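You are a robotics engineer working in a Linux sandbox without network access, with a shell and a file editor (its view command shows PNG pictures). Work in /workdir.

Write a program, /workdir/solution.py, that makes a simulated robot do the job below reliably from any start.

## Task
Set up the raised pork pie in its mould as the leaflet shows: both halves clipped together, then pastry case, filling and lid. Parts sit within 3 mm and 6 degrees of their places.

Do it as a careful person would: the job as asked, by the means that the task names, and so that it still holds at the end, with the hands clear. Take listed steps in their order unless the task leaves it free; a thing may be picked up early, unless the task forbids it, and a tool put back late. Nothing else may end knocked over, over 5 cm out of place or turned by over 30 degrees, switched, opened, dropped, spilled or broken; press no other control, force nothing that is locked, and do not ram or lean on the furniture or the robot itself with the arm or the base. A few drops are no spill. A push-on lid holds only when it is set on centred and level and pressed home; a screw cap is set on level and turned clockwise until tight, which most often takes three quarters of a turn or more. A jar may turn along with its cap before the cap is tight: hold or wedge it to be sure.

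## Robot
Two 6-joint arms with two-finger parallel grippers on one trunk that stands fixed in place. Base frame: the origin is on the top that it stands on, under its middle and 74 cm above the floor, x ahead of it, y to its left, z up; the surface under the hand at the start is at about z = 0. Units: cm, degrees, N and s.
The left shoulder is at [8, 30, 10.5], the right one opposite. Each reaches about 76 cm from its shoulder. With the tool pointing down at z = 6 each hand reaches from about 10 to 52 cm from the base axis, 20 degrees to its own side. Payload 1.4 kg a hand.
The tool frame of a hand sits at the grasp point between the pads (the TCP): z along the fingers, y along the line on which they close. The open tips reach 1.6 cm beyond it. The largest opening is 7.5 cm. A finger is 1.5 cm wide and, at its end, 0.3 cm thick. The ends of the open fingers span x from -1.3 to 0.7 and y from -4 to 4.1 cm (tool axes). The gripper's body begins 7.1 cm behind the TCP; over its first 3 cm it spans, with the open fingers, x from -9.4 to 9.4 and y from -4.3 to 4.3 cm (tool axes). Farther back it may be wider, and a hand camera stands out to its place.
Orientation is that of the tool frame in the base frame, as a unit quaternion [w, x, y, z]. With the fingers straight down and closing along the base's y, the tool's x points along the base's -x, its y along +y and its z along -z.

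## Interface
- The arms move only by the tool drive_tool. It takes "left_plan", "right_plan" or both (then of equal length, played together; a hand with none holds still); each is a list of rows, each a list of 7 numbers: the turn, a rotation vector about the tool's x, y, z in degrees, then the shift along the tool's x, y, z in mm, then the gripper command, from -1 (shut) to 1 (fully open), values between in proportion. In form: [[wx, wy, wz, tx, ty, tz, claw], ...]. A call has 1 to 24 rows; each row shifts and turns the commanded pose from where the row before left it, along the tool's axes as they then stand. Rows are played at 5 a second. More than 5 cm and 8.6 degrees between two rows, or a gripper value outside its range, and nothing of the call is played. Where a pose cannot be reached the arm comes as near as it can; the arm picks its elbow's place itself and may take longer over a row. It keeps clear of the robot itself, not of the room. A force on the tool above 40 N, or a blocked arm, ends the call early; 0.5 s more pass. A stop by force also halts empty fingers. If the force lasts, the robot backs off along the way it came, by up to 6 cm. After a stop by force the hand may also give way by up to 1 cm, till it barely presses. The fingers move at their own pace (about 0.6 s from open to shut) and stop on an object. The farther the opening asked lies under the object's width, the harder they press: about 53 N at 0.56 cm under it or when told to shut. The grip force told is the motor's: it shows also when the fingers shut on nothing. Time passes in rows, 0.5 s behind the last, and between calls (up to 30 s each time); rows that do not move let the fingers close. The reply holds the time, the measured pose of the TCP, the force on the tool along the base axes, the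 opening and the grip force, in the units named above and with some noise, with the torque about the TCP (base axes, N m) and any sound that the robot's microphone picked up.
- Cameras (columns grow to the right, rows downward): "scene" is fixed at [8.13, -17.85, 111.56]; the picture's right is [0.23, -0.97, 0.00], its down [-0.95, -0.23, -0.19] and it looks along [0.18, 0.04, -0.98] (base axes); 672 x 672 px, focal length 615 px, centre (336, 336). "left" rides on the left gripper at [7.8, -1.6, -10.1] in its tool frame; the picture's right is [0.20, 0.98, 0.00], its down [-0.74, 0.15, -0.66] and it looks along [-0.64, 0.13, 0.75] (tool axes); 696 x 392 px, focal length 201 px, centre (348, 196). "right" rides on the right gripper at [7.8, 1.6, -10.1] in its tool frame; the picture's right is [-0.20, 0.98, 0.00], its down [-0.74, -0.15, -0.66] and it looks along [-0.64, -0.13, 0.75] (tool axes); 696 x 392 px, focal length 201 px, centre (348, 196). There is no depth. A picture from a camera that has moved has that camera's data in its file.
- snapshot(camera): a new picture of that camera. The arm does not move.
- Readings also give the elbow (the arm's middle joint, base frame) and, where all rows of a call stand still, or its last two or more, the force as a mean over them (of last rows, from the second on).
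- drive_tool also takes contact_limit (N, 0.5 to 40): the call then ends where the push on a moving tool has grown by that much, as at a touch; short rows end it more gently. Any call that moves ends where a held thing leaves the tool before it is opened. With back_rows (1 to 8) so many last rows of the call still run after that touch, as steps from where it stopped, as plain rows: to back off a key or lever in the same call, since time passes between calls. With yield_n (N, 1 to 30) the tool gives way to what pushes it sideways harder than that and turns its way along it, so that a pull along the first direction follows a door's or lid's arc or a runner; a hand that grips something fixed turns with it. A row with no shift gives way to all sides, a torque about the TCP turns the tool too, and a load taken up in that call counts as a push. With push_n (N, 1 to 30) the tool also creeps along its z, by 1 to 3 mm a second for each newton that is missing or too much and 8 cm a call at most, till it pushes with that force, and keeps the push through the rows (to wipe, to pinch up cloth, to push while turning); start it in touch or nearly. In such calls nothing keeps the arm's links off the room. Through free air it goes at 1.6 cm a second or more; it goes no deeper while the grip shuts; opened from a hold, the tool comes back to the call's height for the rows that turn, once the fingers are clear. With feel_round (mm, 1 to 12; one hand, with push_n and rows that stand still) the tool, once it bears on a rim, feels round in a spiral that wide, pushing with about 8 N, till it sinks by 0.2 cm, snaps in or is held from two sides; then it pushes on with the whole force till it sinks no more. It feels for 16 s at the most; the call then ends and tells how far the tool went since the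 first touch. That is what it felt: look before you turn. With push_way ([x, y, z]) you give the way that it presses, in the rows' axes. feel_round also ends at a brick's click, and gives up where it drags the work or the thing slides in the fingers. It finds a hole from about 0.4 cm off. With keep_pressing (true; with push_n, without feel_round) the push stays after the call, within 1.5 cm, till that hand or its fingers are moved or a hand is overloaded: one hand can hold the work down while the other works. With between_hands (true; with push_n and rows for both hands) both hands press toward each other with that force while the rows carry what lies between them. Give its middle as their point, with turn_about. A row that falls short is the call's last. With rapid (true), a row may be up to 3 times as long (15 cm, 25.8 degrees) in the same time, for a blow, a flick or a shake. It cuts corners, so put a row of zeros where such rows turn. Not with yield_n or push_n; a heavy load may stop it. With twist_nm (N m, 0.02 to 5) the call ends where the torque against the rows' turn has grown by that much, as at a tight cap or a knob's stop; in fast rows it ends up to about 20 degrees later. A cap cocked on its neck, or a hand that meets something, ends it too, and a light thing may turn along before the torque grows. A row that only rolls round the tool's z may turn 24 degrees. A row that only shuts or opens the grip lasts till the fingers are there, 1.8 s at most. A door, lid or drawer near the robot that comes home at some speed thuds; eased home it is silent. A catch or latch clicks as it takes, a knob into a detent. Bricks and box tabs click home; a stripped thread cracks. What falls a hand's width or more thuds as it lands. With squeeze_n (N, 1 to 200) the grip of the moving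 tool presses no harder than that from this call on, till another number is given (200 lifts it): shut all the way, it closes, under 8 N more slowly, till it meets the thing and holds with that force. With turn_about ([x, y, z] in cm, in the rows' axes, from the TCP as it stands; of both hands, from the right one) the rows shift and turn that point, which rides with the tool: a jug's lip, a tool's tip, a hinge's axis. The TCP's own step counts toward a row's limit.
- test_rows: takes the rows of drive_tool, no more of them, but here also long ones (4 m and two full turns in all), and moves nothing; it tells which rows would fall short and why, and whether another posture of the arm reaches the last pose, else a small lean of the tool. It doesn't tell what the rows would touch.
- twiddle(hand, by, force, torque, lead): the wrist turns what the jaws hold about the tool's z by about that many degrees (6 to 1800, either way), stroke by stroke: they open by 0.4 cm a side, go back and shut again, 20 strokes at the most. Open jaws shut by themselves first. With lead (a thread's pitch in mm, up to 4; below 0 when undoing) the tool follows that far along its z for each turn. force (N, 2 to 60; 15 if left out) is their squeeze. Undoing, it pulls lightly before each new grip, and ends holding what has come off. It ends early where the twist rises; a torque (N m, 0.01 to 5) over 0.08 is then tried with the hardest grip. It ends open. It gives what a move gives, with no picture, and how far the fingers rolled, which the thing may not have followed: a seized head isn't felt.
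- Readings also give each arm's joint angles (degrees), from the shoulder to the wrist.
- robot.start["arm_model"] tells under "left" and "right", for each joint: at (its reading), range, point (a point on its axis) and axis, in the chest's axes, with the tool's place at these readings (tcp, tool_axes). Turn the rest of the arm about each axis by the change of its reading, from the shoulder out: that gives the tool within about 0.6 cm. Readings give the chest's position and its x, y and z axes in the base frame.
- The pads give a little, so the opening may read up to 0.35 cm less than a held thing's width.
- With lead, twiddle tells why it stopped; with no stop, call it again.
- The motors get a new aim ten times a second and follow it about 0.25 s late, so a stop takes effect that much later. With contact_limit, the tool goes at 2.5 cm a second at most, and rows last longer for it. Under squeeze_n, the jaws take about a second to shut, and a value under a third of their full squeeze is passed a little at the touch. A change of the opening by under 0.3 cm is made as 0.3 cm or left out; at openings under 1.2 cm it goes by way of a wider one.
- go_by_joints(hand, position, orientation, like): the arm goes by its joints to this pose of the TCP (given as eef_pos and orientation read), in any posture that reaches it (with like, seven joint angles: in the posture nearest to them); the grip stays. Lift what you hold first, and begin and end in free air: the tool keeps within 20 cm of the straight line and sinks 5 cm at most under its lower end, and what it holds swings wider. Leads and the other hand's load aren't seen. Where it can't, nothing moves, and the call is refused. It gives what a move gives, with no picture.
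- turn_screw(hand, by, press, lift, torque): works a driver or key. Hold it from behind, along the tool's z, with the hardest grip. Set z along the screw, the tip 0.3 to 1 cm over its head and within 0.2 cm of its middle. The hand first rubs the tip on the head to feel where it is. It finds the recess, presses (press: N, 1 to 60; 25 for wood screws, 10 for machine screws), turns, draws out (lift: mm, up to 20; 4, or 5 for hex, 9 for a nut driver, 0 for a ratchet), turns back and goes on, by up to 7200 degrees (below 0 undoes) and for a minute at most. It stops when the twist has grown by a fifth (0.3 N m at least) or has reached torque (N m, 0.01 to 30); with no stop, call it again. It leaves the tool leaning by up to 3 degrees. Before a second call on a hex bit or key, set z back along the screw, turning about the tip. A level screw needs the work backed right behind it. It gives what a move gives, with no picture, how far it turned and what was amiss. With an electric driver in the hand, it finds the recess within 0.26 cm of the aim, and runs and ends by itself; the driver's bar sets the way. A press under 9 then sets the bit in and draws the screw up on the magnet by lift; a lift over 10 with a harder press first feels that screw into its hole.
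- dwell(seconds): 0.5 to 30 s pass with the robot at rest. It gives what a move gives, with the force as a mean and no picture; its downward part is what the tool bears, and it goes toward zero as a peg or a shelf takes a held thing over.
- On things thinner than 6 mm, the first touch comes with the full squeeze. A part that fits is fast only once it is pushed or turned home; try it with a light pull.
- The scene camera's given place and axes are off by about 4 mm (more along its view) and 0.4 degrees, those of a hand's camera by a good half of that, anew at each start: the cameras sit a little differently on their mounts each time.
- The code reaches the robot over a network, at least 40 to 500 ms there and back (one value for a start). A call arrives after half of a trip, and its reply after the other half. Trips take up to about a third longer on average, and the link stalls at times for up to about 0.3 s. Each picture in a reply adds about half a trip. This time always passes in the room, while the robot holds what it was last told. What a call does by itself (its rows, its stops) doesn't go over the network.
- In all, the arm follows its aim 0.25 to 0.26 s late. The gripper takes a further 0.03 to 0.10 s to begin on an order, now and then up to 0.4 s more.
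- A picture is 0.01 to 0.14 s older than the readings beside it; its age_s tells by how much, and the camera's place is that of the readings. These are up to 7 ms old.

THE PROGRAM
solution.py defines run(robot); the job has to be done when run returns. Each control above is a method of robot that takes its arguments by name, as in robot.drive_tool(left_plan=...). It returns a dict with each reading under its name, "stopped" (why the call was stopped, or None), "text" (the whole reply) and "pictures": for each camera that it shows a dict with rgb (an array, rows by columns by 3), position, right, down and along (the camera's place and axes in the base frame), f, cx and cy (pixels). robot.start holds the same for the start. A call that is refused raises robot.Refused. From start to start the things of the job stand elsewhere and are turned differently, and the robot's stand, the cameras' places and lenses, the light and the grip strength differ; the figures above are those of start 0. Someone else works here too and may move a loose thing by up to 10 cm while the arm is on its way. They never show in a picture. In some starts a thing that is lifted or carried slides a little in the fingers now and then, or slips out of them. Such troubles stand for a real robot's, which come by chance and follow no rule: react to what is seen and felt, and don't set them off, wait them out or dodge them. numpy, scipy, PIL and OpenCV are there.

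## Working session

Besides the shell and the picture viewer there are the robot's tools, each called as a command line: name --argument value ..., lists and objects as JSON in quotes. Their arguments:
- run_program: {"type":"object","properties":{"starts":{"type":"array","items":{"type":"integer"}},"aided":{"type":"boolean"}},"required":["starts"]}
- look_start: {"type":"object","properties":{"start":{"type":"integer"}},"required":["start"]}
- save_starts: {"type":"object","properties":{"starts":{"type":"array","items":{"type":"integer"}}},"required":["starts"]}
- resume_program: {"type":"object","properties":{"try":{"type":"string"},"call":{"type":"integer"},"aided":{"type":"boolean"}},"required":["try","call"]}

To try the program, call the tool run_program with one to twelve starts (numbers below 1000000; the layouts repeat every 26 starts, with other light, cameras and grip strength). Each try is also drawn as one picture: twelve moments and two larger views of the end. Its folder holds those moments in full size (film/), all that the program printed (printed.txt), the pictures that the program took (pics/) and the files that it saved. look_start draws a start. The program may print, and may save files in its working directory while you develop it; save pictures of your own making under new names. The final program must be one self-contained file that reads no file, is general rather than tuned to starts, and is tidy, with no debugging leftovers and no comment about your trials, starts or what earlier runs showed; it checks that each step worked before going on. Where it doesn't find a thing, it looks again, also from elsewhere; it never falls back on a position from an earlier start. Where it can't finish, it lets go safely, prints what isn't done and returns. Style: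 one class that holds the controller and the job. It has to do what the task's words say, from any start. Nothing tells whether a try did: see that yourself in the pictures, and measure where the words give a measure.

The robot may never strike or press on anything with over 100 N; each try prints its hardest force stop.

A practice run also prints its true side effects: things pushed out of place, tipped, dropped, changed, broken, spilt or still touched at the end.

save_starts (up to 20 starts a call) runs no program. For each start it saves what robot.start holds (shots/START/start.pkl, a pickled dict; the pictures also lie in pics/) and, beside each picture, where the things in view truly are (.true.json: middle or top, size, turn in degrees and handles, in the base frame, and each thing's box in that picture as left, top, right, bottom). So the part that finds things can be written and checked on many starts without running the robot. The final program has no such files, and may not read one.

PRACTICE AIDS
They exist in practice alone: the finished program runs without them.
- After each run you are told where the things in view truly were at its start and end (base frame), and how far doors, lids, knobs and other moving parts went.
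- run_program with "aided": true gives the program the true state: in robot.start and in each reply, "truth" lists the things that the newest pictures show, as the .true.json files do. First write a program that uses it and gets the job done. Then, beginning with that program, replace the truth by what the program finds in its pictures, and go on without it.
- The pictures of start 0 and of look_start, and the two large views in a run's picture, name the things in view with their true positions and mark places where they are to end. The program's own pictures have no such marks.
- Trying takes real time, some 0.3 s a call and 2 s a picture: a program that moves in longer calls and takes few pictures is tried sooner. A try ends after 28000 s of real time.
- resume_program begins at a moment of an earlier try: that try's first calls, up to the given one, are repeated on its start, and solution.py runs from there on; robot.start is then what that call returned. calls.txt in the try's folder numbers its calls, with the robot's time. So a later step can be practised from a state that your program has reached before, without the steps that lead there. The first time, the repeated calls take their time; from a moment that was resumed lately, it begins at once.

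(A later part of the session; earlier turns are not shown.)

```bash
cd /workdir && cat src/d_see.py
```

```text
# ---------------------------------------------------------------- the job

PEGS = [shift(-13, -9.5, BOARD_TOP), shift(13, -9.5, BOARD_TOP)]  # on the board, as the clips stand
PLATE, BOSS, REST = 0.3, 0.4, 0.8  # heights of the base's plate, the boss on it and the lid's rest
LID_REST = shift(20, -0.5, BOARD_TOP + REST)
BOARD_POINTS = np.vstack([surface_points(solid(*pieces), spacing) for spacing, pieces in [
    (0.5, [block(x - 0.4, x + 0.4, -9.8, -9.2, 1.5, 3.5) for x in (-13, 13)]),
    (0.8, [[oval(3.6, 2.2, z, 12) + (20, -0.5, 0) for z in (1.5, 2.3)]]),
    (0.8, [block(-28, 28, y, y + 0.01, 1.49, 1.5) for y in (-14, 14)]),
    (0.8, [block(x, x + 0.01, -14, 14, 1.49, 1.5) for x in (-28, 28)])]])
POLE_POINTS, FOOT_POINTS, LINK_POINTS = (surface_points(cover, 2.0)
                                         for cover in (POLE, FOOT_COVER, LINK_COVER))
PLACES = {HALF.name: shift(z=PLATE), CLIP.name: shift(x=6.15, z=PLATE),  # on the base, or opposite
          CASE.name: shift(z=PLATE + BOSS), FILLING.name: shift(z=PLATE + BOSS + 0.5),
          LID.name: shift(z=PLATE + BOSS + 5.6 - LID.mouth)}
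RESTING = (0.6, 0.6, 0.03, 0.4, 0.4, 8)  # spreads of a pose: cm along and degrees about x, y, z
CLOSE = (0.3, 0.3, 0.04, 1, 1, 4)
LOOSE = (0.3, 0.3, 0.3, 4, 4, 4)
FLAT = (0.3, 0.3, 0.01, 0.05, 0.05, 3)
WIDE = (0.6, 0.6, 0.01, 0.05, 0.05, 5)
SNUG = (0.04, 0.04, 0.01, 0.05, 0.05, 0.5)
HELD = (0.012, 0.03, 0.06, 0.7, 0.2, 0.7)
FIXED = np.full(6, 1e-3)
SURE = 0.3  # the rating from which a thing counts as seen


class Setback(Exception):
    """A step did not work; the job looks again and goes on from what it finds."""


class PieMaker:
    """Drives the two arms and does the job."""

    def __init__(self, robot):
        self.robot = robot
        self.gains = {camera: white_balance(picture['rgb'])
                      for camera, picture in robot.start['pictures'].items()}
        self.hands = [self.new_hand(side) for side in ('right', 'left')]
        self.board = None
        self.tried_grips = []  # on the part that is next
        self.mirages = []  # (kind, place) of what a closer look did not bear out
        self.base = Record(kind=BASE, pose=None, placed=False)
        self.parts = [Record(kind=sort, pose=None, placed=False, tries=0, stood=None, fell=None)
                      for sort in (HALF, HALF, CLIP, CLIP, CASE, FILLING, LID)]

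    def new_hand(self, side):
        """An arm's state. True joints = read + offset; read joints settle at aim + sag."""
        start = self.robot.start
        hand = Record(side=side, arm=arm_geometry(start, side), offset=np.zeros(6), sag=np.zeros(6),
                      usual_sag=np.zeros(6), opening=7.5, part=None, sunk=False, bumped=False, mounts=[],
                      last_look=np.full(6, np.inf))
        self.take_readings(hand, start)
        hand.aim = hand.read.copy()
        camera = view_of(start['pictures'][side], self.gains[side])
        hand.mount = hand.given_mount = inv(hand.pose) @ camera.pose
        return hand

    def take_readings(self, hand, reply):
        pose = frame(reply[hand.side + '_eef_pos'])
        pose[:3, :3] = Rotation.from_quat(np.roll(reply[hand.side + '_orientation'], -1)).as_matrix()
        hand.read = joints_for(hand.arm, pose)
        hand.pose = tool_at(hand.arm, hand.read + hand.offset)
        hand.width = reply[hand.side + '_gripper_width']
        hand.force = np.array(reply[hand.side + '_force'])

    # ------------------------------------------------------------ seeing

    def snapshot(self, camera):
        return view_of(self.robot.snapshot(camera=camera)['pictures'][camera], self.gains[camera])

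    def ground(self, points):
        """Height of the table, the board, the lid's rest or the base under each point."""
        heights = BOARD_TOP * (np.abs(apply(inv(self.board), points)[..., :2]) < (28, 14)).all(-1)
        heights += REST * (norm(apply(inv(self.board @ LID_REST), points)[..., :2] / (3.6, 2.2)) < 1)
        if self.base.pose is not None:
            on_base = apply(inv(self.base.pose), points)[..., :2]
            heights += PLATE * (np.abs(on_base) < (8, 4.5)).all(-1)
            heights += BOSS * (norm(on_base / (4.3, 2.9)) < 1)
        return heights

    def standing(self, leave_out=()):
        """The parts that are known and not in a hand."""
        return [part for part in [self.base] + self.parts if part.pose is not None
                and not any(part is other for other in [*leave_out, *(h.part for h in self.hands)])]

    def robot_covers(self, looking=None):
        """Rough shapes of the arms and the camera's pole, for what they hide."""
        covers = [(POLE, np.eye(4))]
        for hand in self.hands:
            upper, fore, _, tool = links_at(hand.arm, hand.read + hand.offset)
            covers += [(FOOT_COVER, frame(hand.arm.foot)), (LINK_COVER, upper)]
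            if hand is not looking:
                covers += [(LINK_COVER, fore)] + [(m, tool @ at) for m, at in self.hand_covers(hand)]
        return covers

    @staticmethod
    def hand_covers(hand):
        return [(HAND_COVER, np.eye(4))] + [(cover, shift(y=side * (hand.width / 2 - 0.05)))
                                            for side, cover in FINGER_COVERS.items()]

    def focus(self, view, parts):
        """Lets all but these parts count as hiding what is behind them."""
        view.blockers = view.covers + [(part.kind.mesh, part.pose) for part in self.standing(parts)]

    def find_board(self, view):
        """The red board's pose from a picture, or None."""
        red = cv2.morphologyEx((is_red(view.image) > 0.9).astype(np.uint8), cv2.MORPH_OPEN,
                               np.ones((7, 7)))
        count, labels, stats, _ = cv2.connectedComponentsWithStats(red)
        if count < 2:
            return None
        areas = stats[1:, cv2.CC_STAT_AREA]
        rows, columns = np.nonzero(np.isin(labels, 1 + np.flatnonzero(areas > 0.06 * areas.max())))
        rays = np.c_[(np.c_[columns, rows] - view.centre) / view.focal, np.ones(len(rows))]
        rays = rays @ view.pose[:3, :3].T
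        points = view.pose[:3, 3] + rays * (BOARD_TOP - view.pose[2, 3]) / rays[:, 2:]
        centre, size, angle = cv2.minAreaRect(points[:, :2].astype(np.float32))
        angle = (angle + 90 * (size[0] < size[1])) % 180 - 180
        guesses = [frame((*centre, 0), (0, 0, angle + turn)) @ shift(x=x, y=y) for turn in (0, -4, 4)
                   for x in (0, max(size) / 2 - 28, 28 - max(size) / 2)
                   for y in (0, min(size) / 2 - 14, 14 - min(size) / 2)]
        bodies = [body(BOARD_ROUGH, guess, (3, 3, 1, 0.3, 0.3, 5)) for guess in guesses]
        for one in bodies:
            fit(view, [one], (8, 6, 4, 3, 2, 1.5))
        best = max(bodies, key=lambda one: one.support)
        return levelled(best.pose, 0) if best.support > 0.25 else None

    def register(self, view, camera, unsure):
        """Corrects the camera's pose by the board; gives the board's fit."""
        self.focus(view, [self.base] if self.base.pose is not None else [])
        reaches = np.maximum(2.5, unsure * np.array([16, 12, 9, 6, 4, 3]))
        fit(view, [body(BOARD_ROUGH, self.board, FIXED)], reaches, camera)
        board = body(BOARD, self.board, FIXED)
        fit(view, [board], (2, 1.5, 1), camera)
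        return board

    def pin_down(self, view, camera):
        """The board's long edges leave the camera free along them; the mould pins it down."""
        marks = [self.base] + [part for part in self.parts if part.placed]
        self.focus(view, marks)
        found, tries = view.pose, []
        for along in np.arange(-3, 3.1, 0.6):
            view.pose = camera.pose = frame(along * self.board[:3, 0]) @ found
            bodies = [body(part.kind.mesh, part.pose, SNUG) for part in marks]
            bodies.append(body(BOARD, self.board, FIXED))
            fit(view, bodies, (4, 2.5, 1.5, 1), camera)
            merit = sum((one.agreement - 0.25).sum() for one in bodies)
            tries.append((merit - 3 * apart(found, view.pose)[0] ** 2, view.pose))
        view.pose = camera.pose = max(tries, key=lambda entry: entry[0])[1]

    def follow(self, view, camera, parts, doubt, reaches=(3, 2, 1.5, 1, 1, 1)):
        """Fits parts along with the board and the camera."""
        self.focus(view, parts)
        bodies = [body(part.kind.mesh, part.pose, doubt) for part in parts]
        fit(view, [body(BOARD, self.board, FIXED)] + bodies, reaches, camera)
        for part, found in zip(parts, bodies):
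            part.support, part.shown = found.support, found.shown
            if found.support > 0.25 and found.shown > 0.12:
                self.relocate(part, found.pose)

    def relocate(self, part, pose):
        """Notes a new pose of a thing. What is in place goes with the base."""
        if part is self.base and part.pose is not None:
            for other in self.parts:
                if other.placed:
                    other.pose = pose @ inv(part.pose) @ other.pose
        part.pose = pose

    def scene_view(self, anew=False):
        view = self.snapshot('scene')
        view.blockers = view.covers = self.robot_covers()
        if anew:
            board = self.find_board(view)
            if board is None:
                raise Setback('the board is not in sight')
            self.board = board
        self.register(view, body(BOARD, view.pose, (0.7, 0.7, 0.7, 0.5, 0.5, 0.5), view.pose), 0.4)
        return view

    def at_rest(self, sort, pose):
        """Where a thing that is let down at this pose comes to rest."""
        if sort is BASE:
            return levelled(pose, BOARD_TOP)
        for turn in range(5):
            if is_flat(pose):
                pose = laid_flat(pose, apply(pose, sort.centre))
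            points = apply(pose, sort.points)
            ground = self.ground(points)
            lifts = ground - points[:, 2]
            pose = shift(z=lifts.max()) @ pose
            if turn == 4 or (is_flat(pose) and np.ptp(ground) == 0):
                break
            centre = apply(pose, sort.centre)
            planes = ConvexHull(np.c_[points[:, :2] - centre[:2], lifts][lifts > lifts.max() - 2],
                                qhull_options='QJ').equations
            planes = planes[planes[:, 2] > 0.8]
            normal = planes[np.argmin(-planes[:, 3] / planes[:, 2]), :3] if len(planes) else UP
            if normal[2] > 0.9999:
                break
            pose = swung(pose, centre, UP, normal)
        return pose @ sort.flips[-1] if pose[2, 2] < -0.5 else pose

    def resting_fit(self, view, sort, guesses):
        """The best fit of a resting thing near one of the guesses, also tipped over the edge."""
        poses = []
        for guess in guesses:
            centre = apply(guess, sort.centre)
            flat = laid_flat(guess, centre)
            place = apply(inv(self.board), centre)[:2]
            outward = self.board[:3, :2] @ (np.sign(place) * (np.abs(place) > (26.5, 12.5)))
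            for start in (flat, guess, frame(outward) @ flat, frame(-outward) @ flat):
                pose = self.at_rest(sort, start)
                if all(np.dot(apart(pose, other), (2, 0.25)) > 1 for other in poses):
                    poses.append(pose)
        fits = sorted((rated_fit(view, sort, pose, RESTING, 0.7) for pose in poses),
                      key=lambda found: -found.rating)
        poses = [self.at_rest(sort, found.pose) for found in fits[:3]]
        return max((rated_fit(view, sort, pose, FLAT if is_flat(pose) else CLOSE, 0.35)
                    for pose in poses), key=lambda found: found.rating)

    def search(self, view, part, centre, radius):
        """Looks for a part all round a point; gives its best fit, or None."""
        spots = apply(self.board, [(3.625 * x, 3.75 * y, 0) for x in range(-14, 15)
                                   for y in range(-8, 5)])
        spots = spots[(spots[:, 0] > 8) & (np.abs(spots - centre)[:, :2] < radius + 2).all(1)]
        spots[:, 2] = self.ground(spots)
        self.focus(view, [part])
        spots = spots[in_sight(view, spots + (0, 0, 3), view.covers)]
        if not len(spots):
            return None
        mask = unexplained(view, view.blockers, self.board)
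        guesses = likely_poses(view, part.kind, spots, mask, self.at_rest, 8 if radius > 8 else 4)
        guesses = [pose for pose in guesses if not any(
            sort is part.kind and norm(apply(pose, sort.centre) - place) < 2.5
            for sort, place in self.mirages)]
        return self.resting_fit(view, part.kind, guesses) if guesses else None

    def first_guess(self, part):
        """Where the board has a place for a part, else None."""
        if part.kind is CLIP:
            return self.board @ PEGS[part is self.parts[3]]
        if part.kind is LID:
            return self.board @ LID_REST
        return self.board @ shift(z=BOARD_TOP) if part.kind is BASE else None

    def take_stock(self, view):
        """Checks everything in a picture, and searches for what is missing."""
        loose = [part for part in [self.base] + self.parts[::-1] if not part.placed]
        for part in loose:
            guess = part.pose if part.pose is not None else self.first_guess(part)
            if guess is None:
                continue
            self.focus(view, [part])
            found = rated_fit(view, part.kind, guess, RESTING, 0.4)
            if found.rating >= SURE:
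                if part.pose is None or apart(part.pose, found.pose)[0] > 0.8:
                    self.relocate(part, found.pose)
            elif found.shown > 0.7:
                part.pose = None
        for part in loose:
            if part.pose is None:
                found = self.search(view, part, self.board[:3, 3], 44)
                if found and found.rating >= SURE:
                    part.pose = found.pose
        for part in self.parts:
            if part.placed and part.kind is not FILLING:
                self.check_stay(view, part)

    def check_stay(self, view, part):
        """Takes a placed part to be loose again if it shows better somewhere else."""
        self.focus(view, [part])
        here = rated_fit(view, part.kind, part.pose, FLAT, 0.2)
        stray = self.search(view, part, part.pose[:3, 3], 14) if here.support < 0.55 else None
        if (stray and stray.rating > max(0.4, 1.2 * here.support)
                and norm(apply(stray.pose - part.pose, part.kind.centre)) > 1):
            print(f'The {part.kind.name} has left its place.')
            part.pose, part.placed = stray.pose, False

    def look(self, hand, *stages):
        """Takes a picture from a hand, and updates the hand and what it holds.

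        Each stage, given as (parts, doubt), then updates the poses of those parts.
        """
        view = self.snapshot(hand.side)
        view.pose = hand.pose @ hand.mount
        view.covers = self.robot_covers(looking=hand)
        if hand.part is None and hand.width > 5 and len(hand.mounts) < 5:
            self.calibrate_mount(hand, view)
        view.riders = [(mesh, inv(hand.mount) @ at) for mesh, at in self.hand_covers(hand)]
        if hand.part:
            self.check_hold(hand, view)
            view.riders.append((hand.mesh, inv(hand.mount) @ hand.hold))
        unsure = 0.25 + 0.75 * ramp(np.abs(hand.read - hand.last_look).max(), 3, 40)
        camera = body(BOARD, view.pose, unsure * np.array([1, 1, 1, 3.5, 3.5, 3.5]),
                      hand.pose @ shift(z=-13))
        if self.register(view, camera, unsure).support > SURE:
            hand.last_look = hand.read
        if unsure > 0.5 and self.base.pose is not None and norm((hand.pose - self.base.pose)[:2, 3]) < 11:
            self.pin_down(view, camera)
        for parts, doubt in stages:
            if parts:
                self.follow(view, camera, parts, doubt, (6, 4, 3, 2, 1.5, 1) if doubt is WIDE else
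                            (1.5, 1, 1) if doubt is SNUG else (3, 2, 1.5, 1, 1, 1))
        hand.pose = view.pose @ inv(hand.mount)
        hand.offset = joints_for(hand.arm, hand.pose) - hand.read
        return view

    def watch_mould(self, hand, doubt=FLAT):
        """Looks from a hand at the base, and at the halves and the case if they are on it."""
        self.look(hand, ([self.base], doubt), (self.placed(HALF) + self.placed(CASE), SNUG))

    def calibrate_mount(self, hand, view):
        """Finds where the camera sits on the hand from the outlines of the open fingers."""
        view.pose = hand.given_mount
        fingers = [body(FINGERS[side], shift(y=side * hand.width / 2), FIXED)
                   for side in (1, -1)]
        view.blockers = [(HAND_COVER, shift(z=1.9))]
        fit(view, fingers, (4, 3, 2, 1.5, 1, 1),
            body(BOARD, view.pose, (0.15, 0.1, 0.3, 0.1, 0.1, 0.1), view.pose))
        if min(finger.support for finger in fingers) > 0.4:
            hand.mounts.append(view.pose[:3, 3])
            hand.mount = hand.given_mount.copy()
            hand.mount[:3, 3] = np.median(hand.mounts, axis=0)
        view.pose = hand.pose @ hand.mount

    def check_hold(self, hand, view):
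        """Measures how the part sits in the fingers, where it may have twisted or slid down."""
        sort, pads = hand.part.kind, hand.pose @ shift(x=-0.5, z=0.8)
        view.blockers = [(part.kind.mesh, part.pose) for part in self.standing()]

        def attempt(origin, drop=0.0, swing=0.0, twist=(0, 0, 0)):
            slide = frame(-drop * self.way_out(hand.pose)) @ pads @ spin(y=swing) @ inv(pads)
            held = body(hand.mesh, slide @ origin.guess, sort.play, pads,
                        start=pads @ spin(*twist) @ inv(pads) @ slide @ origin.pose)
            fit(view, [held], (2.5, 1.5, 1, 1))
            held.slip = origin.slip + abs(drop) + abs(swing) / 4
            strain = rotvec(inv(pads) @ held.pose @ inv(held.guess) @ pads) / sort.play[3:]
            telling = 0.15 + ramp(np.abs(held.rates[:, 2]), 1, 6)
            held.merit = (telling @ (held.agreement - 0.2) * (0.93 if held.slip else 1)
                          - 0.8 * held.slip - 0.3 * strain @ strain)
            return held

        def best(origin, changes):
            return max([origin] + [attempt(origin, **change) for change in changes],
                       key=lambda held: held.merit)

        drops = [dict(drop=drop) for drop in (-0.3, 0.25, -0.6, 0.5, 0.75, 1, 1.25, 1.5, 1.8)]
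        twists = [dict(twist=sign * turn) for turn in np.diag(sort.play[3:]) for sign in (1.3, -1.3)]
        held = attempt(Record(guess=hand.pose @ hand.grasp, pose=hand.pose @ hand.hold, slip=0))
        held = best(held, twists if hand.sunk else twists + drops)
        if (hand.bumped or held.slip) and sort is not FILLING:
            held = best(held, [dict(swing=swing, drop=drop) for swing in (-12, -8, -4, 4, 8, 12)
                               for drop in (0, -0.3)])
        held = best(held, twists if hand.sunk else twists + drops[:2])
        hand.support = held.support
        if held.support > 0.2:
            hand.hold, hand.grasp = inv(hand.pose) @ held.pose, inv(hand.pose) @ held.guess

    def inspect(self, hand, part):
        """Finds a part in a close picture, also if it has been moved."""
        view = self.look(hand)
        self.focus(view, [part])
        found = self.resting_fit(view, part.kind, [part.pose])
        for radius, enough in ((0, 0.6), (3, 0.5), (12, 0.4)):
            if found.rating < enough:
                other = (self.search(view, part, part.pose[:3, 3], radius) if radius else
                         rated_fit(view, part.kind, part.pose, LOOSE, 0.6))
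                if other and other.rating > 1.15 * found.rating:
                    found = other
        if found.rating < SURE:
            self.mirages.append((part.kind, apply(part.pose, part.kind.centre)))
            part.pose = None
            raise Setback(f'the {part.kind.name} is not where it was')
        self.relocate(part, found.pose)
        return found
```

```bash
cd /workdir && cat src/e_move.py src/f_plan.py
```

```text
    # ------------------------------------------------------------ moving

    def play(self, hand, aims, **options):
        """Drives a hand through joint aims, a row for each."""
        claw = hand.opening / 3.75 - 1
        poses = [tool_at(hand.arm, aim) for aim in [hand.aim, *aims]]
        steps = [inv(before) @ after for before, after in zip(poses, poses[1:])]
        rows = [[*rotvec(step).tolist(), *(10 * step[:3, 3]).tolist(), claw] for step in steps]
        for first in range(0, len(rows), 24):
            try:
                reply = self.robot.drive_tool(**{hand.side + '_plan': rows[first:first + 24]},
                                              **options)
            except self.robot.Refused as refusal:
                raise Setback(f'a move was refused: {refusal}') from None
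            hand.aim = aims[min(first + 24, len(aims)) - 1]
            for each in self.hands:
                self.take_readings(each, reply)
            if reply['stopped']:
                hand.aim = hand.read - hand.sag
                raise Setback(f'a move was stopped: {reply["stopped"]}')

    def arrive(self, hand, aims, target, way, free):
        """Plays aims that bring joints to a target; in free air, notes how far off they stop."""
        steps, last = [], hand.aim
        for aim in aims + [aims[-1], aims[-1], aims[-1] - 0.5 * way * FRICTION]:
            distance, angle = apart(tool_at(hand.arm, last), tool_at(hand.arm, aim))
            steps += list(np.linspace(last, aim, 2 + int(max(distance / 4.4, angle / 7.6)))[1:])
            last = aim
        self.play(hand, steps)
        if free:
            sag = hand.sag + 0.7 * (np.abs(way) > 0.95) * (hand.read - target)
            hand.sag = np.clip(sag, hand.usual_sag - 0.7, hand.usual_sag + 0.7)

    def glide(self, hand, *goals, pace=2.5, free=True):
        """Moves the tool through poses at about `pace` cm a row, leading each joint's friction."""
        aims, start = [], hand.pose
        for goal in goals:
            turn = joints_for(hand.arm, goal) - joints_for(hand.arm, start)
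            distance, angle = apart(start, goal)
            shares = eased(max(distance, max(angle, *np.abs(turn)) / 1.9), pace,
                           1.15 if pace < 1.5 else 1.6)
            way = np.tanh(turn / 0.4)
            for pose in poses_between(hand.arm, start, goal, shares):
                target = joints_for(hand.arm, pose) - hand.offset
                aims.append(target - hand.sag + way * FRICTION)
            start = goal
        self.arrive(hand, aims, target, way, free)

    @staticmethod
    def key_points(hand, pose):
        """Where it matters with the tool at this pose: the held part's foot, or the fingertips."""
        if not hand.part:
            return apply(pose, [(1.5, 0, 1), (-2.5, 0, 1), (0, 2, 1), (0, -2, 1), (0, 0, -5)])
        long, wide, _ = hand.part.kind.mesh.size / 2
        points = [(long, 0, 0), (-long, 0, 0), (0, wide, 0), (0, -wide, 0), (0, 0, 6)]
        return apply(pose @ hand.hold, hand.part.kind.mesh.middle * (1, 1, 0) + points)

    def misses(self, hand, pose, goal, tolerance):
        """Errors of the key points, in tolerances; these are given as (level, height)."""
        errors = self.key_points(hand, goal) - self.key_points(hand, pose)
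        return errors * np.outer((1, 1, 1, 1, 0.3), 1 / np.array(tolerance)[[0, 0, 1]])

    def joint_effects(self, hand, pose, tolerance=(1, 1)):
        """What a degree of each joint does to the key points, in tolerances."""
        joints = joints_for(hand.arm, pose)
        return 10 * np.stack([self.misses(hand, pose, tool_at(hand.arm, joints + 0.1 * one), tolerance)
                              for one in np.eye(6)], axis=-1)

    def best_turn(self, hand, goal, tolerance, choices):
        """The turn of the first choice of joints that comes close to the goal, else of the last."""
        misses = self.misses(hand, hand.pose, goal, tolerance).ravel()
        effects = self.joint_effects(hand, hand.pose, tolerance).reshape(-1, 6)
        for joints in map(list, choices):
            turn = np.zeros(6)
            turn[joints] = np.linalg.lstsq(effects[:, joints], misses, rcond=None)[0]
            if norm((misses - effects @ turn).reshape(-1, 3)).max() < 0.6:
                break
        return turn

    def nudge(self, hand, turn, away=UP, free=True):
        """Turns some joints a little. Each comes in from the side that lies `away` from harm."""
        clearing = away @ self.joint_effects(hand, hand.pose)[:4].mean(0)
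        way = np.where(clearing > 0.03, -1, 1) * (np.abs(turn) > 0.08)
        back = np.minimum(turn * way, 0) - RUN_UP - FRICTION
        start = np.where((way != 0) & (turn * way < RUN_UP), hand.read + way * back - hand.sag, hand.aim)
        end = np.where(way != 0, hand.read + turn + way * FRICTION - hand.sag, hand.aim)
        aims = [*np.linspace(hand.aim, start, 3)[1:],
                *np.linspace(start, end, 3 + int(np.abs(end - start).max() / 0.6))]
        self.arrive(hand, aims, hand.read + turn, way, free)

    def settle(self, hand, goal, tolerance, away=UP):
        """Brings the tool to a near pose by the readings, with as few joints as will do."""
        choices = sorted((joints for size in range(1, 7)
                          for joints in itertools.combinations(range(6), size)),
                         key=lambda joints: sum((3, 2, 2.5, 1, 1, 0.5)[i] for i in joints))
        for _ in range(3):
            if norm(self.misses(hand, hand.pose, goal, tolerance)).max() < 1:
                return
            self.nudge(hand, self.best_turn(hand, goal, tolerance, choices), away)

    def short_of(self, hand, goal, step, joints):
        """The pose from which these joints alone shift the key points by `step` to the goal."""
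        turn = np.zeros(6)
        effects = self.joint_effects(hand, goal)[:4].mean(0)
        turn[joints] = np.linalg.lstsq(effects[:, joints], step, rcond=0.1)[0]
        return tool_at(hand.arm, joints_for(hand.arm, goal) - turn)

    def dip(self, hand, depth):
        """Lowers the tool by the shoulder alone, which keeps it from straying sideways."""
        turn = self.best_turn(hand, shift(z=-depth) @ hand.pose, (1, 0.02), [SHOULDER])
        self.nudge(hand, turn, free=False)

    def set_fingers(self, hand, opening, rows=2, **options):
        hand.opening = min(opening, 7.5)
        self.play(hand, [hand.aim] * rows, **options)

    # ------------------------------------------------------------ keeping clear

    def obstacles(self, hand, leave_out=()):
        """Points on everything that this hand has to keep clear of."""
        clouds = [apply(part.pose, part.kind.points) for part in self.standing(leave_out)]
        clouds += [apply(self.board, BOARD_POINTS), POLE_POINTS]
        for each in self.hands:
            if each is not hand:
                clouds.append(each.arm.foot + FOOT_POINTS)
                *links, tool = links_at(each.arm, each.read + each.offset)
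                clouds += [apply(link, LINK_POINTS) for link in links[:2]]
                clouds.append(apply(tool @ shift(x=-1, z=-26), LINK_POINTS * (1.8, 1, 1)))
        return np.vstack(clouds)

    def clearance(self, hand, tool, opening, obstacles):
        """The least gap between the hand and the obstacles, the top and the leaflet behind."""
        low, high = hand_boxes(opening)
        corners = apply(tool, np.vstack([np.where(pick, low, high)
                                         for pick in itertools.product((0, 1), repeat=3)]))
        along, behind, height = apply(inv(self.board), corners).T
        to_leaflet = (17.2 + 0.36 * height - behind)[np.abs(along) < 28].min(initial=3)
        elbow = links_at(hand.arm, joints_for(hand.arm, tool))[1][:3, 3]
        return min(box_gap(low, high, apply(inv(tool), obstacles)), to_leaflet,
                   (height - self.ground(corners)).min(), norm(elbow[:2]) - 9,
                   -1 if meets_itself(hand.arm, tool) else 3)

    def load_clearance(self, mesh, pose, obstacles):
        """The least gap between a carried part and the obstacles or the top."""
        corners = apply(pose, mesh.corners)
        low, high = mesh.corners.min(0, keepdims=True), mesh.corners.max(0, keepdims=True)
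        return min(box_gap(low, high, apply(inv(pose), obstacles)),
                   (corners[:, 2] - self.ground(corners)).min())

    def travel(self, hand, goal):
        """Goes to a pose over the lowest way that is clear."""
        obstacles, arm = self.obstacles(hand), hand.arm

        def raised(pose, height, radius=None):
            pose = shift(z=max(0, height - pose[2, 3])) @ pose
            away = unit((pose[:3, 3] - arm.foot)[:2])
            if radius:
                pose[:2, 3] = arm.foot[:2] + radius * away
            for _ in range(8):
                if meets_itself(arm, pose):
                    pose[:2, 3] += away
            return within_reach(arm, pose)

        def is_clear(pose):
            return (slack(arm, pose) >= 0
                    and self.clearance(hand, pose, max(hand.width, hand.opening), obstacles) > 1.2
                    and (not hand.part or self.load_clearance(
                        hand.part.kind.mesh, pose @ hand.hold, obstacles) > 1.2))

        lowest = min(hand.pose[2, 3], goal[2, 3]) if hand.part else 12.5
        for height, radius in itertools.product(np.arange(lowest, 26, 1.5), (None, 27)):
            way = [raised(hand.pose, height), raised(goal, height)]
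            if radius:
                way[1:1] = raised(hand.pose, height, radius), raised(goal, height, radius)
            if all(is_clear(pose) for start, end in zip(way, way[1:]) for pose in poses_between(
                    arm, start, end, np.linspace(0, 1, 3 + int(np.dot(apart(start, end), (0.5, 0.12)))))):
                way = [hand.pose, *way, goal]
                stops = [end for start, end in zip(way, way[1:]) if sum(apart(start, end)) > 0.1]
                if stops:
                    self.glide(hand, *stops, pace=2 if hand.part else 3.5)
                    hand.usual_sag = hand.sag
                return
        raise Setback('there is no clear way')

    def park(self, hand):
        """Swings an arm aside, out of the scene camera's view of the board."""
        bearing = math.copysign(100, hand.arm.foot[1])
        goal = frame(hand.arm.foot, (0, 0, bearing)) @ shift(x=27, z=6) @ POINTING_DOWN
        if apart(hand.pose, goal)[0] > 5:
            self.travel(hand, goal)

    # ------------------------------------------------------------ planning

    def placed(self, sort):
        return [part for part in self.parts if part.kind is sort and part.placed]

    def middle_of(self, poses):
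        """The mean place and heading of things that lie in line with the base, at its foot."""
        poses = [inv(self.base.pose) @ pose for pose in poses]
        turn = np.mean([(heading(pose) + 90) % 180 - 90 for pose in poses])
        return self.base.pose @ frame(np.mean(poses, axis=0)[:3, 3] * (1, 1, 0), (0, 0, turn))

    def seats(self, part):
        """The poses at which a part goes in, given how the parts before it stand."""
        sort = part.kind
        guides = self.placed(HALF) if sort in (CLIP, CASE) else [self.base] + (
            self.placed(HALF) * 2 if sort is HALF else self.placed(CASE))
        middle = self.middle_of([guide.pose for guide in guides])
        seats = [middle @ spin(z=turn) @ PLACES[sort.name] for turn in (0, 180)]
        return [seat for seat in seats
                if all(apart(seat, other.pose)[1] > 90 for other in self.placed(sort))]

    def place_near(self, sort, pose):
        """The leaflet's place for a thing that is near it."""
        return min((self.base.pose @ spin(z=turn) @ PLACES[sort.name] for turn in (0, 180)),
                   key=lambda place: apart(place, pose)[1])

    def misfit(self, part):
        """How far a part's middle is from its place, and how far it is turned."""
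        middle = frame(part.kind.mesh.middle)
        return apart(self.place_near(part.kind, part.pose) @ middle, part.pose @ middle)

    @staticmethod
    def strain(hand, poses, margin):
        """A cost for working near the joints' limits; infinite within the margin of one."""
        least = math.inf
        for pose in poses:
            least = min(least, slack(hand.arm, pose))
            if least < margin:
                return math.inf
        return 25 / (least + 1)

    def seat_strain(self, hand, sort, hold, seat, margin=5):
        heights = (sort.mouth + 0.8, sort.drop)
        return self.strain(hand, (shift(z=up) @ seat @ inv(hold) for up in heights), margin)

    @staticmethod
    def way_out(tool):
        """The steepest way up along the faces of the fingers."""
        return unit(UP - tool[2, 1] * tool[:3, 1])

    def backed_off(self, tool, distance):
        return frame(distance * self.way_out(tool)) @ tool

    def takes(self, pose, grips, margin=5, rolls=(0, -7, 7, -14, 14)):
        """The reachable ways to take hold of a part at this pose, the best first."""
        takes = []
        for hand, grip in itertools.product(self.hands, grips):
            for roll in rolls:
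                on_part = grip.pose @ frame((0, 0, 1), (roll, 0, 0)) @ shift(z=-1)
                tool = pose @ on_part
                cost = self.strain(hand, (tool, self.backed_off(tool, 2.5)), margin)
                if cost < math.inf:
                    cost += grip.cost + (roll / 3) ** 2 + sum(grip is one for one in self.tried_grips)
                    takes.append(Record(hand=hand, grip=grip, on_part=on_part, cost=cost))
                    break
        return sorted(takes, key=lambda take: take.cost)

    def has_room(self, hand, tool, opening, obstacles, gap=0.3):
        return all(self.clearance(hand, self.backed_off(tool, up), opening, obstacles) > gap
                   for up in (0, 2.5))

    def ways_to_seat(self, part, pose, margin=5, **choice):
        """The takes from which the part can go straight to a seat, the best first."""
        sort, seats, ways = part.kind, self.seats(part), []
        for take in self.takes(pose, sort.grips, margin, **choice):
            for seat in seats:
                hold = inv(take.grip.pose)
                cost = take.cost + self.seat_strain(take.hand, sort, hold, seat, margin)
                if cost < math.inf:
                    ways.append(Record(**{**vars(take), 'cost': cost, 'seat': seat}))
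        return sorted(ways, key=lambda way: way.cost)

    def free_spots(self, part, obstacles):
        """Places on the board where the part can stand for a while, the roomiest first."""
        spots = apply(self.board, [(x, y, BOARD_TOP) for x in range(-24, 25, 3)
                                   for y in range(-12, 13, 3)])
        upright = obstacles[(obstacles[:, 2] > BOARD_TOP + 0.2) & (obstacles[:, 2] < 12), :2]
        room = np.array([norm(upright - spot[:2]).min() for spot in spots])
        return [spots[i] for i in np.argsort(-room) if room[i] > part.kind.mesh.size[1] / 2 + 1.5]

    def stopovers(self, part, hand, grip, hold):
        """Poses to stand a held part at, each with the pose to let it go at."""
        sort, obstacles = part.kind, self.obstacles(hand, [part])
        upright = obstacles[obstacles[:, 2] > BOARD_TOP + 0.2]
        low, high = sort.mesh.corners.min(0, keepdims=True), sort.mesh.corners.max(0, keepdims=True)
        by_its_ends = abs(hold[1, 2]) > 0.8
        lean = -math.copysign(sort.topple, hold[2, 1]) if by_its_ends else 0
        extra, gap = (0.7, 0.1) if by_its_ends else (2, 0.4)
        for spot, yaw in itertools.product(self.free_spots(part, obstacles), range(0, 360, 20)):
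            rest = frame(spot, (0, 0, yaw)) @ frame(sort.mesh.middle * (-1, -1, 0))
            release = rest @ spin(x=lean)
            release[2, 3] += spot[2] + 0.2 * by_its_ends - apply(release, sort.mesh.corners)[:, 2].min()
            tool = release @ inv(hold)
            if (self.strain(hand, (tool, shift(z=2) @ tool), 7) < math.inf
                    and self.on_level_ground(sort, rest, 0.8 if sort is HALF else 1.8)
                    and box_gap(low, high, apply(inv(rest), upright)) > 1.5
                    and self.has_room(hand, tool, grip.width + extra, obstacles, gap)):
                yield rest, release

    def on_level_ground(self, sort, pose, margin):
        spokes = sort.mesh.corners - sort.mesh.middle
        points = sort.mesh.corners + margin * unit(spokes * (1, 1, 0))
        return np.ptp(self.ground(apply(pose, points))) == 0

    def is_roomy(self, take, pose, obstacles):
        return self.has_room(take.hand, pose @ take.on_part, take.grip.opening,
                             obstacles[take.hand.side])

    def straight_way(self, part, pose, obstacles, **choice):
        """The best take from which a part at this pose can go straight to a seat, or None."""
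        sort = part.kind
        for way in self.ways_to_seat(part, pose, **choice):
            tool = shift(z=sort.drop) @ way.seat @ way.grip.pose
            if self.is_roomy(way, pose, obstacles) and self.clearance(
                    way.hand, tool, way.grip.width + 0.8, obstacles[way.hand.side]) > 0.05:
                return way
        return None

    def good_stopover(self, part, hand, grip, hold):
        """A pose to let the held part go at, from which it can be taken to its seat; or None."""
        obstacles = {each.side: self.obstacles(each, [part]) for each in self.hands}
        for rest, release in self.stopovers(part, hand, grip, hold):
            if self.straight_way(part, rest, obstacles, margin=8, rolls=(0,)):
                return release
        return None

    def tell_ends_apart(self, part):
        """Takes a lying part to have fallen away from where it stood, or else off the board."""
        centre = apply(part.pose, part.kind.centre)
        if part.fell is None and part.stood is not None:
            part.fell = unit(centre - part.stood)
        elif part.fell is None:
            place = apply(inv(self.board), centre)[:2]
            axis = np.argmax(np.abs(place) - (28, 14))
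            part.fell = self.board[:3, axis] * np.sign(place[axis])
        poses = [part.pose @ twin @ flip for twin in part.kind.twins for flip in part.kind.flips]
        part.pose = max(poses, key=lambda pose: pose[:3, 2] @ part.fell + 2 * pose[2, 1])
        part.fell = part.pose[:3, 2]

    def stands_plainly(self, part):
        """Whether it is sure how a part stands. The filling's outline tells little of its tilt."""
        return part.kind is not FILLING or (is_flat(part.pose)
                                            and self.on_level_ground(FILLING, part.pose, 0.8))

    def choose_take(self, part):
        """How to take a part: for its seat if that can be, else for a stopover."""
        sort = part.kind
        obstacles = {hand.side: self.obstacles(hand, [part]) for hand in self.hands}
        if tilt(part.pose) > 55:
            self.tell_ends_apart(part)
            grips = sort.lying_grips
        else:
            way = self.stands_plainly(part) and self.straight_way(part, part.pose, obstacles)
            if way:
                return way
            grips = sort.grips + sort.spare_grips
        for take in self.takes(part.pose, grips):
            if self.is_roomy(take, part.pose, obstacles) and self.good_stopover(
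                    part, take.hand, take.grip, inv(take.grip.pose)) is not None:
                take.seat = None
                return take
        raise Setback(f'the {sort.name} cannot be reached')
```

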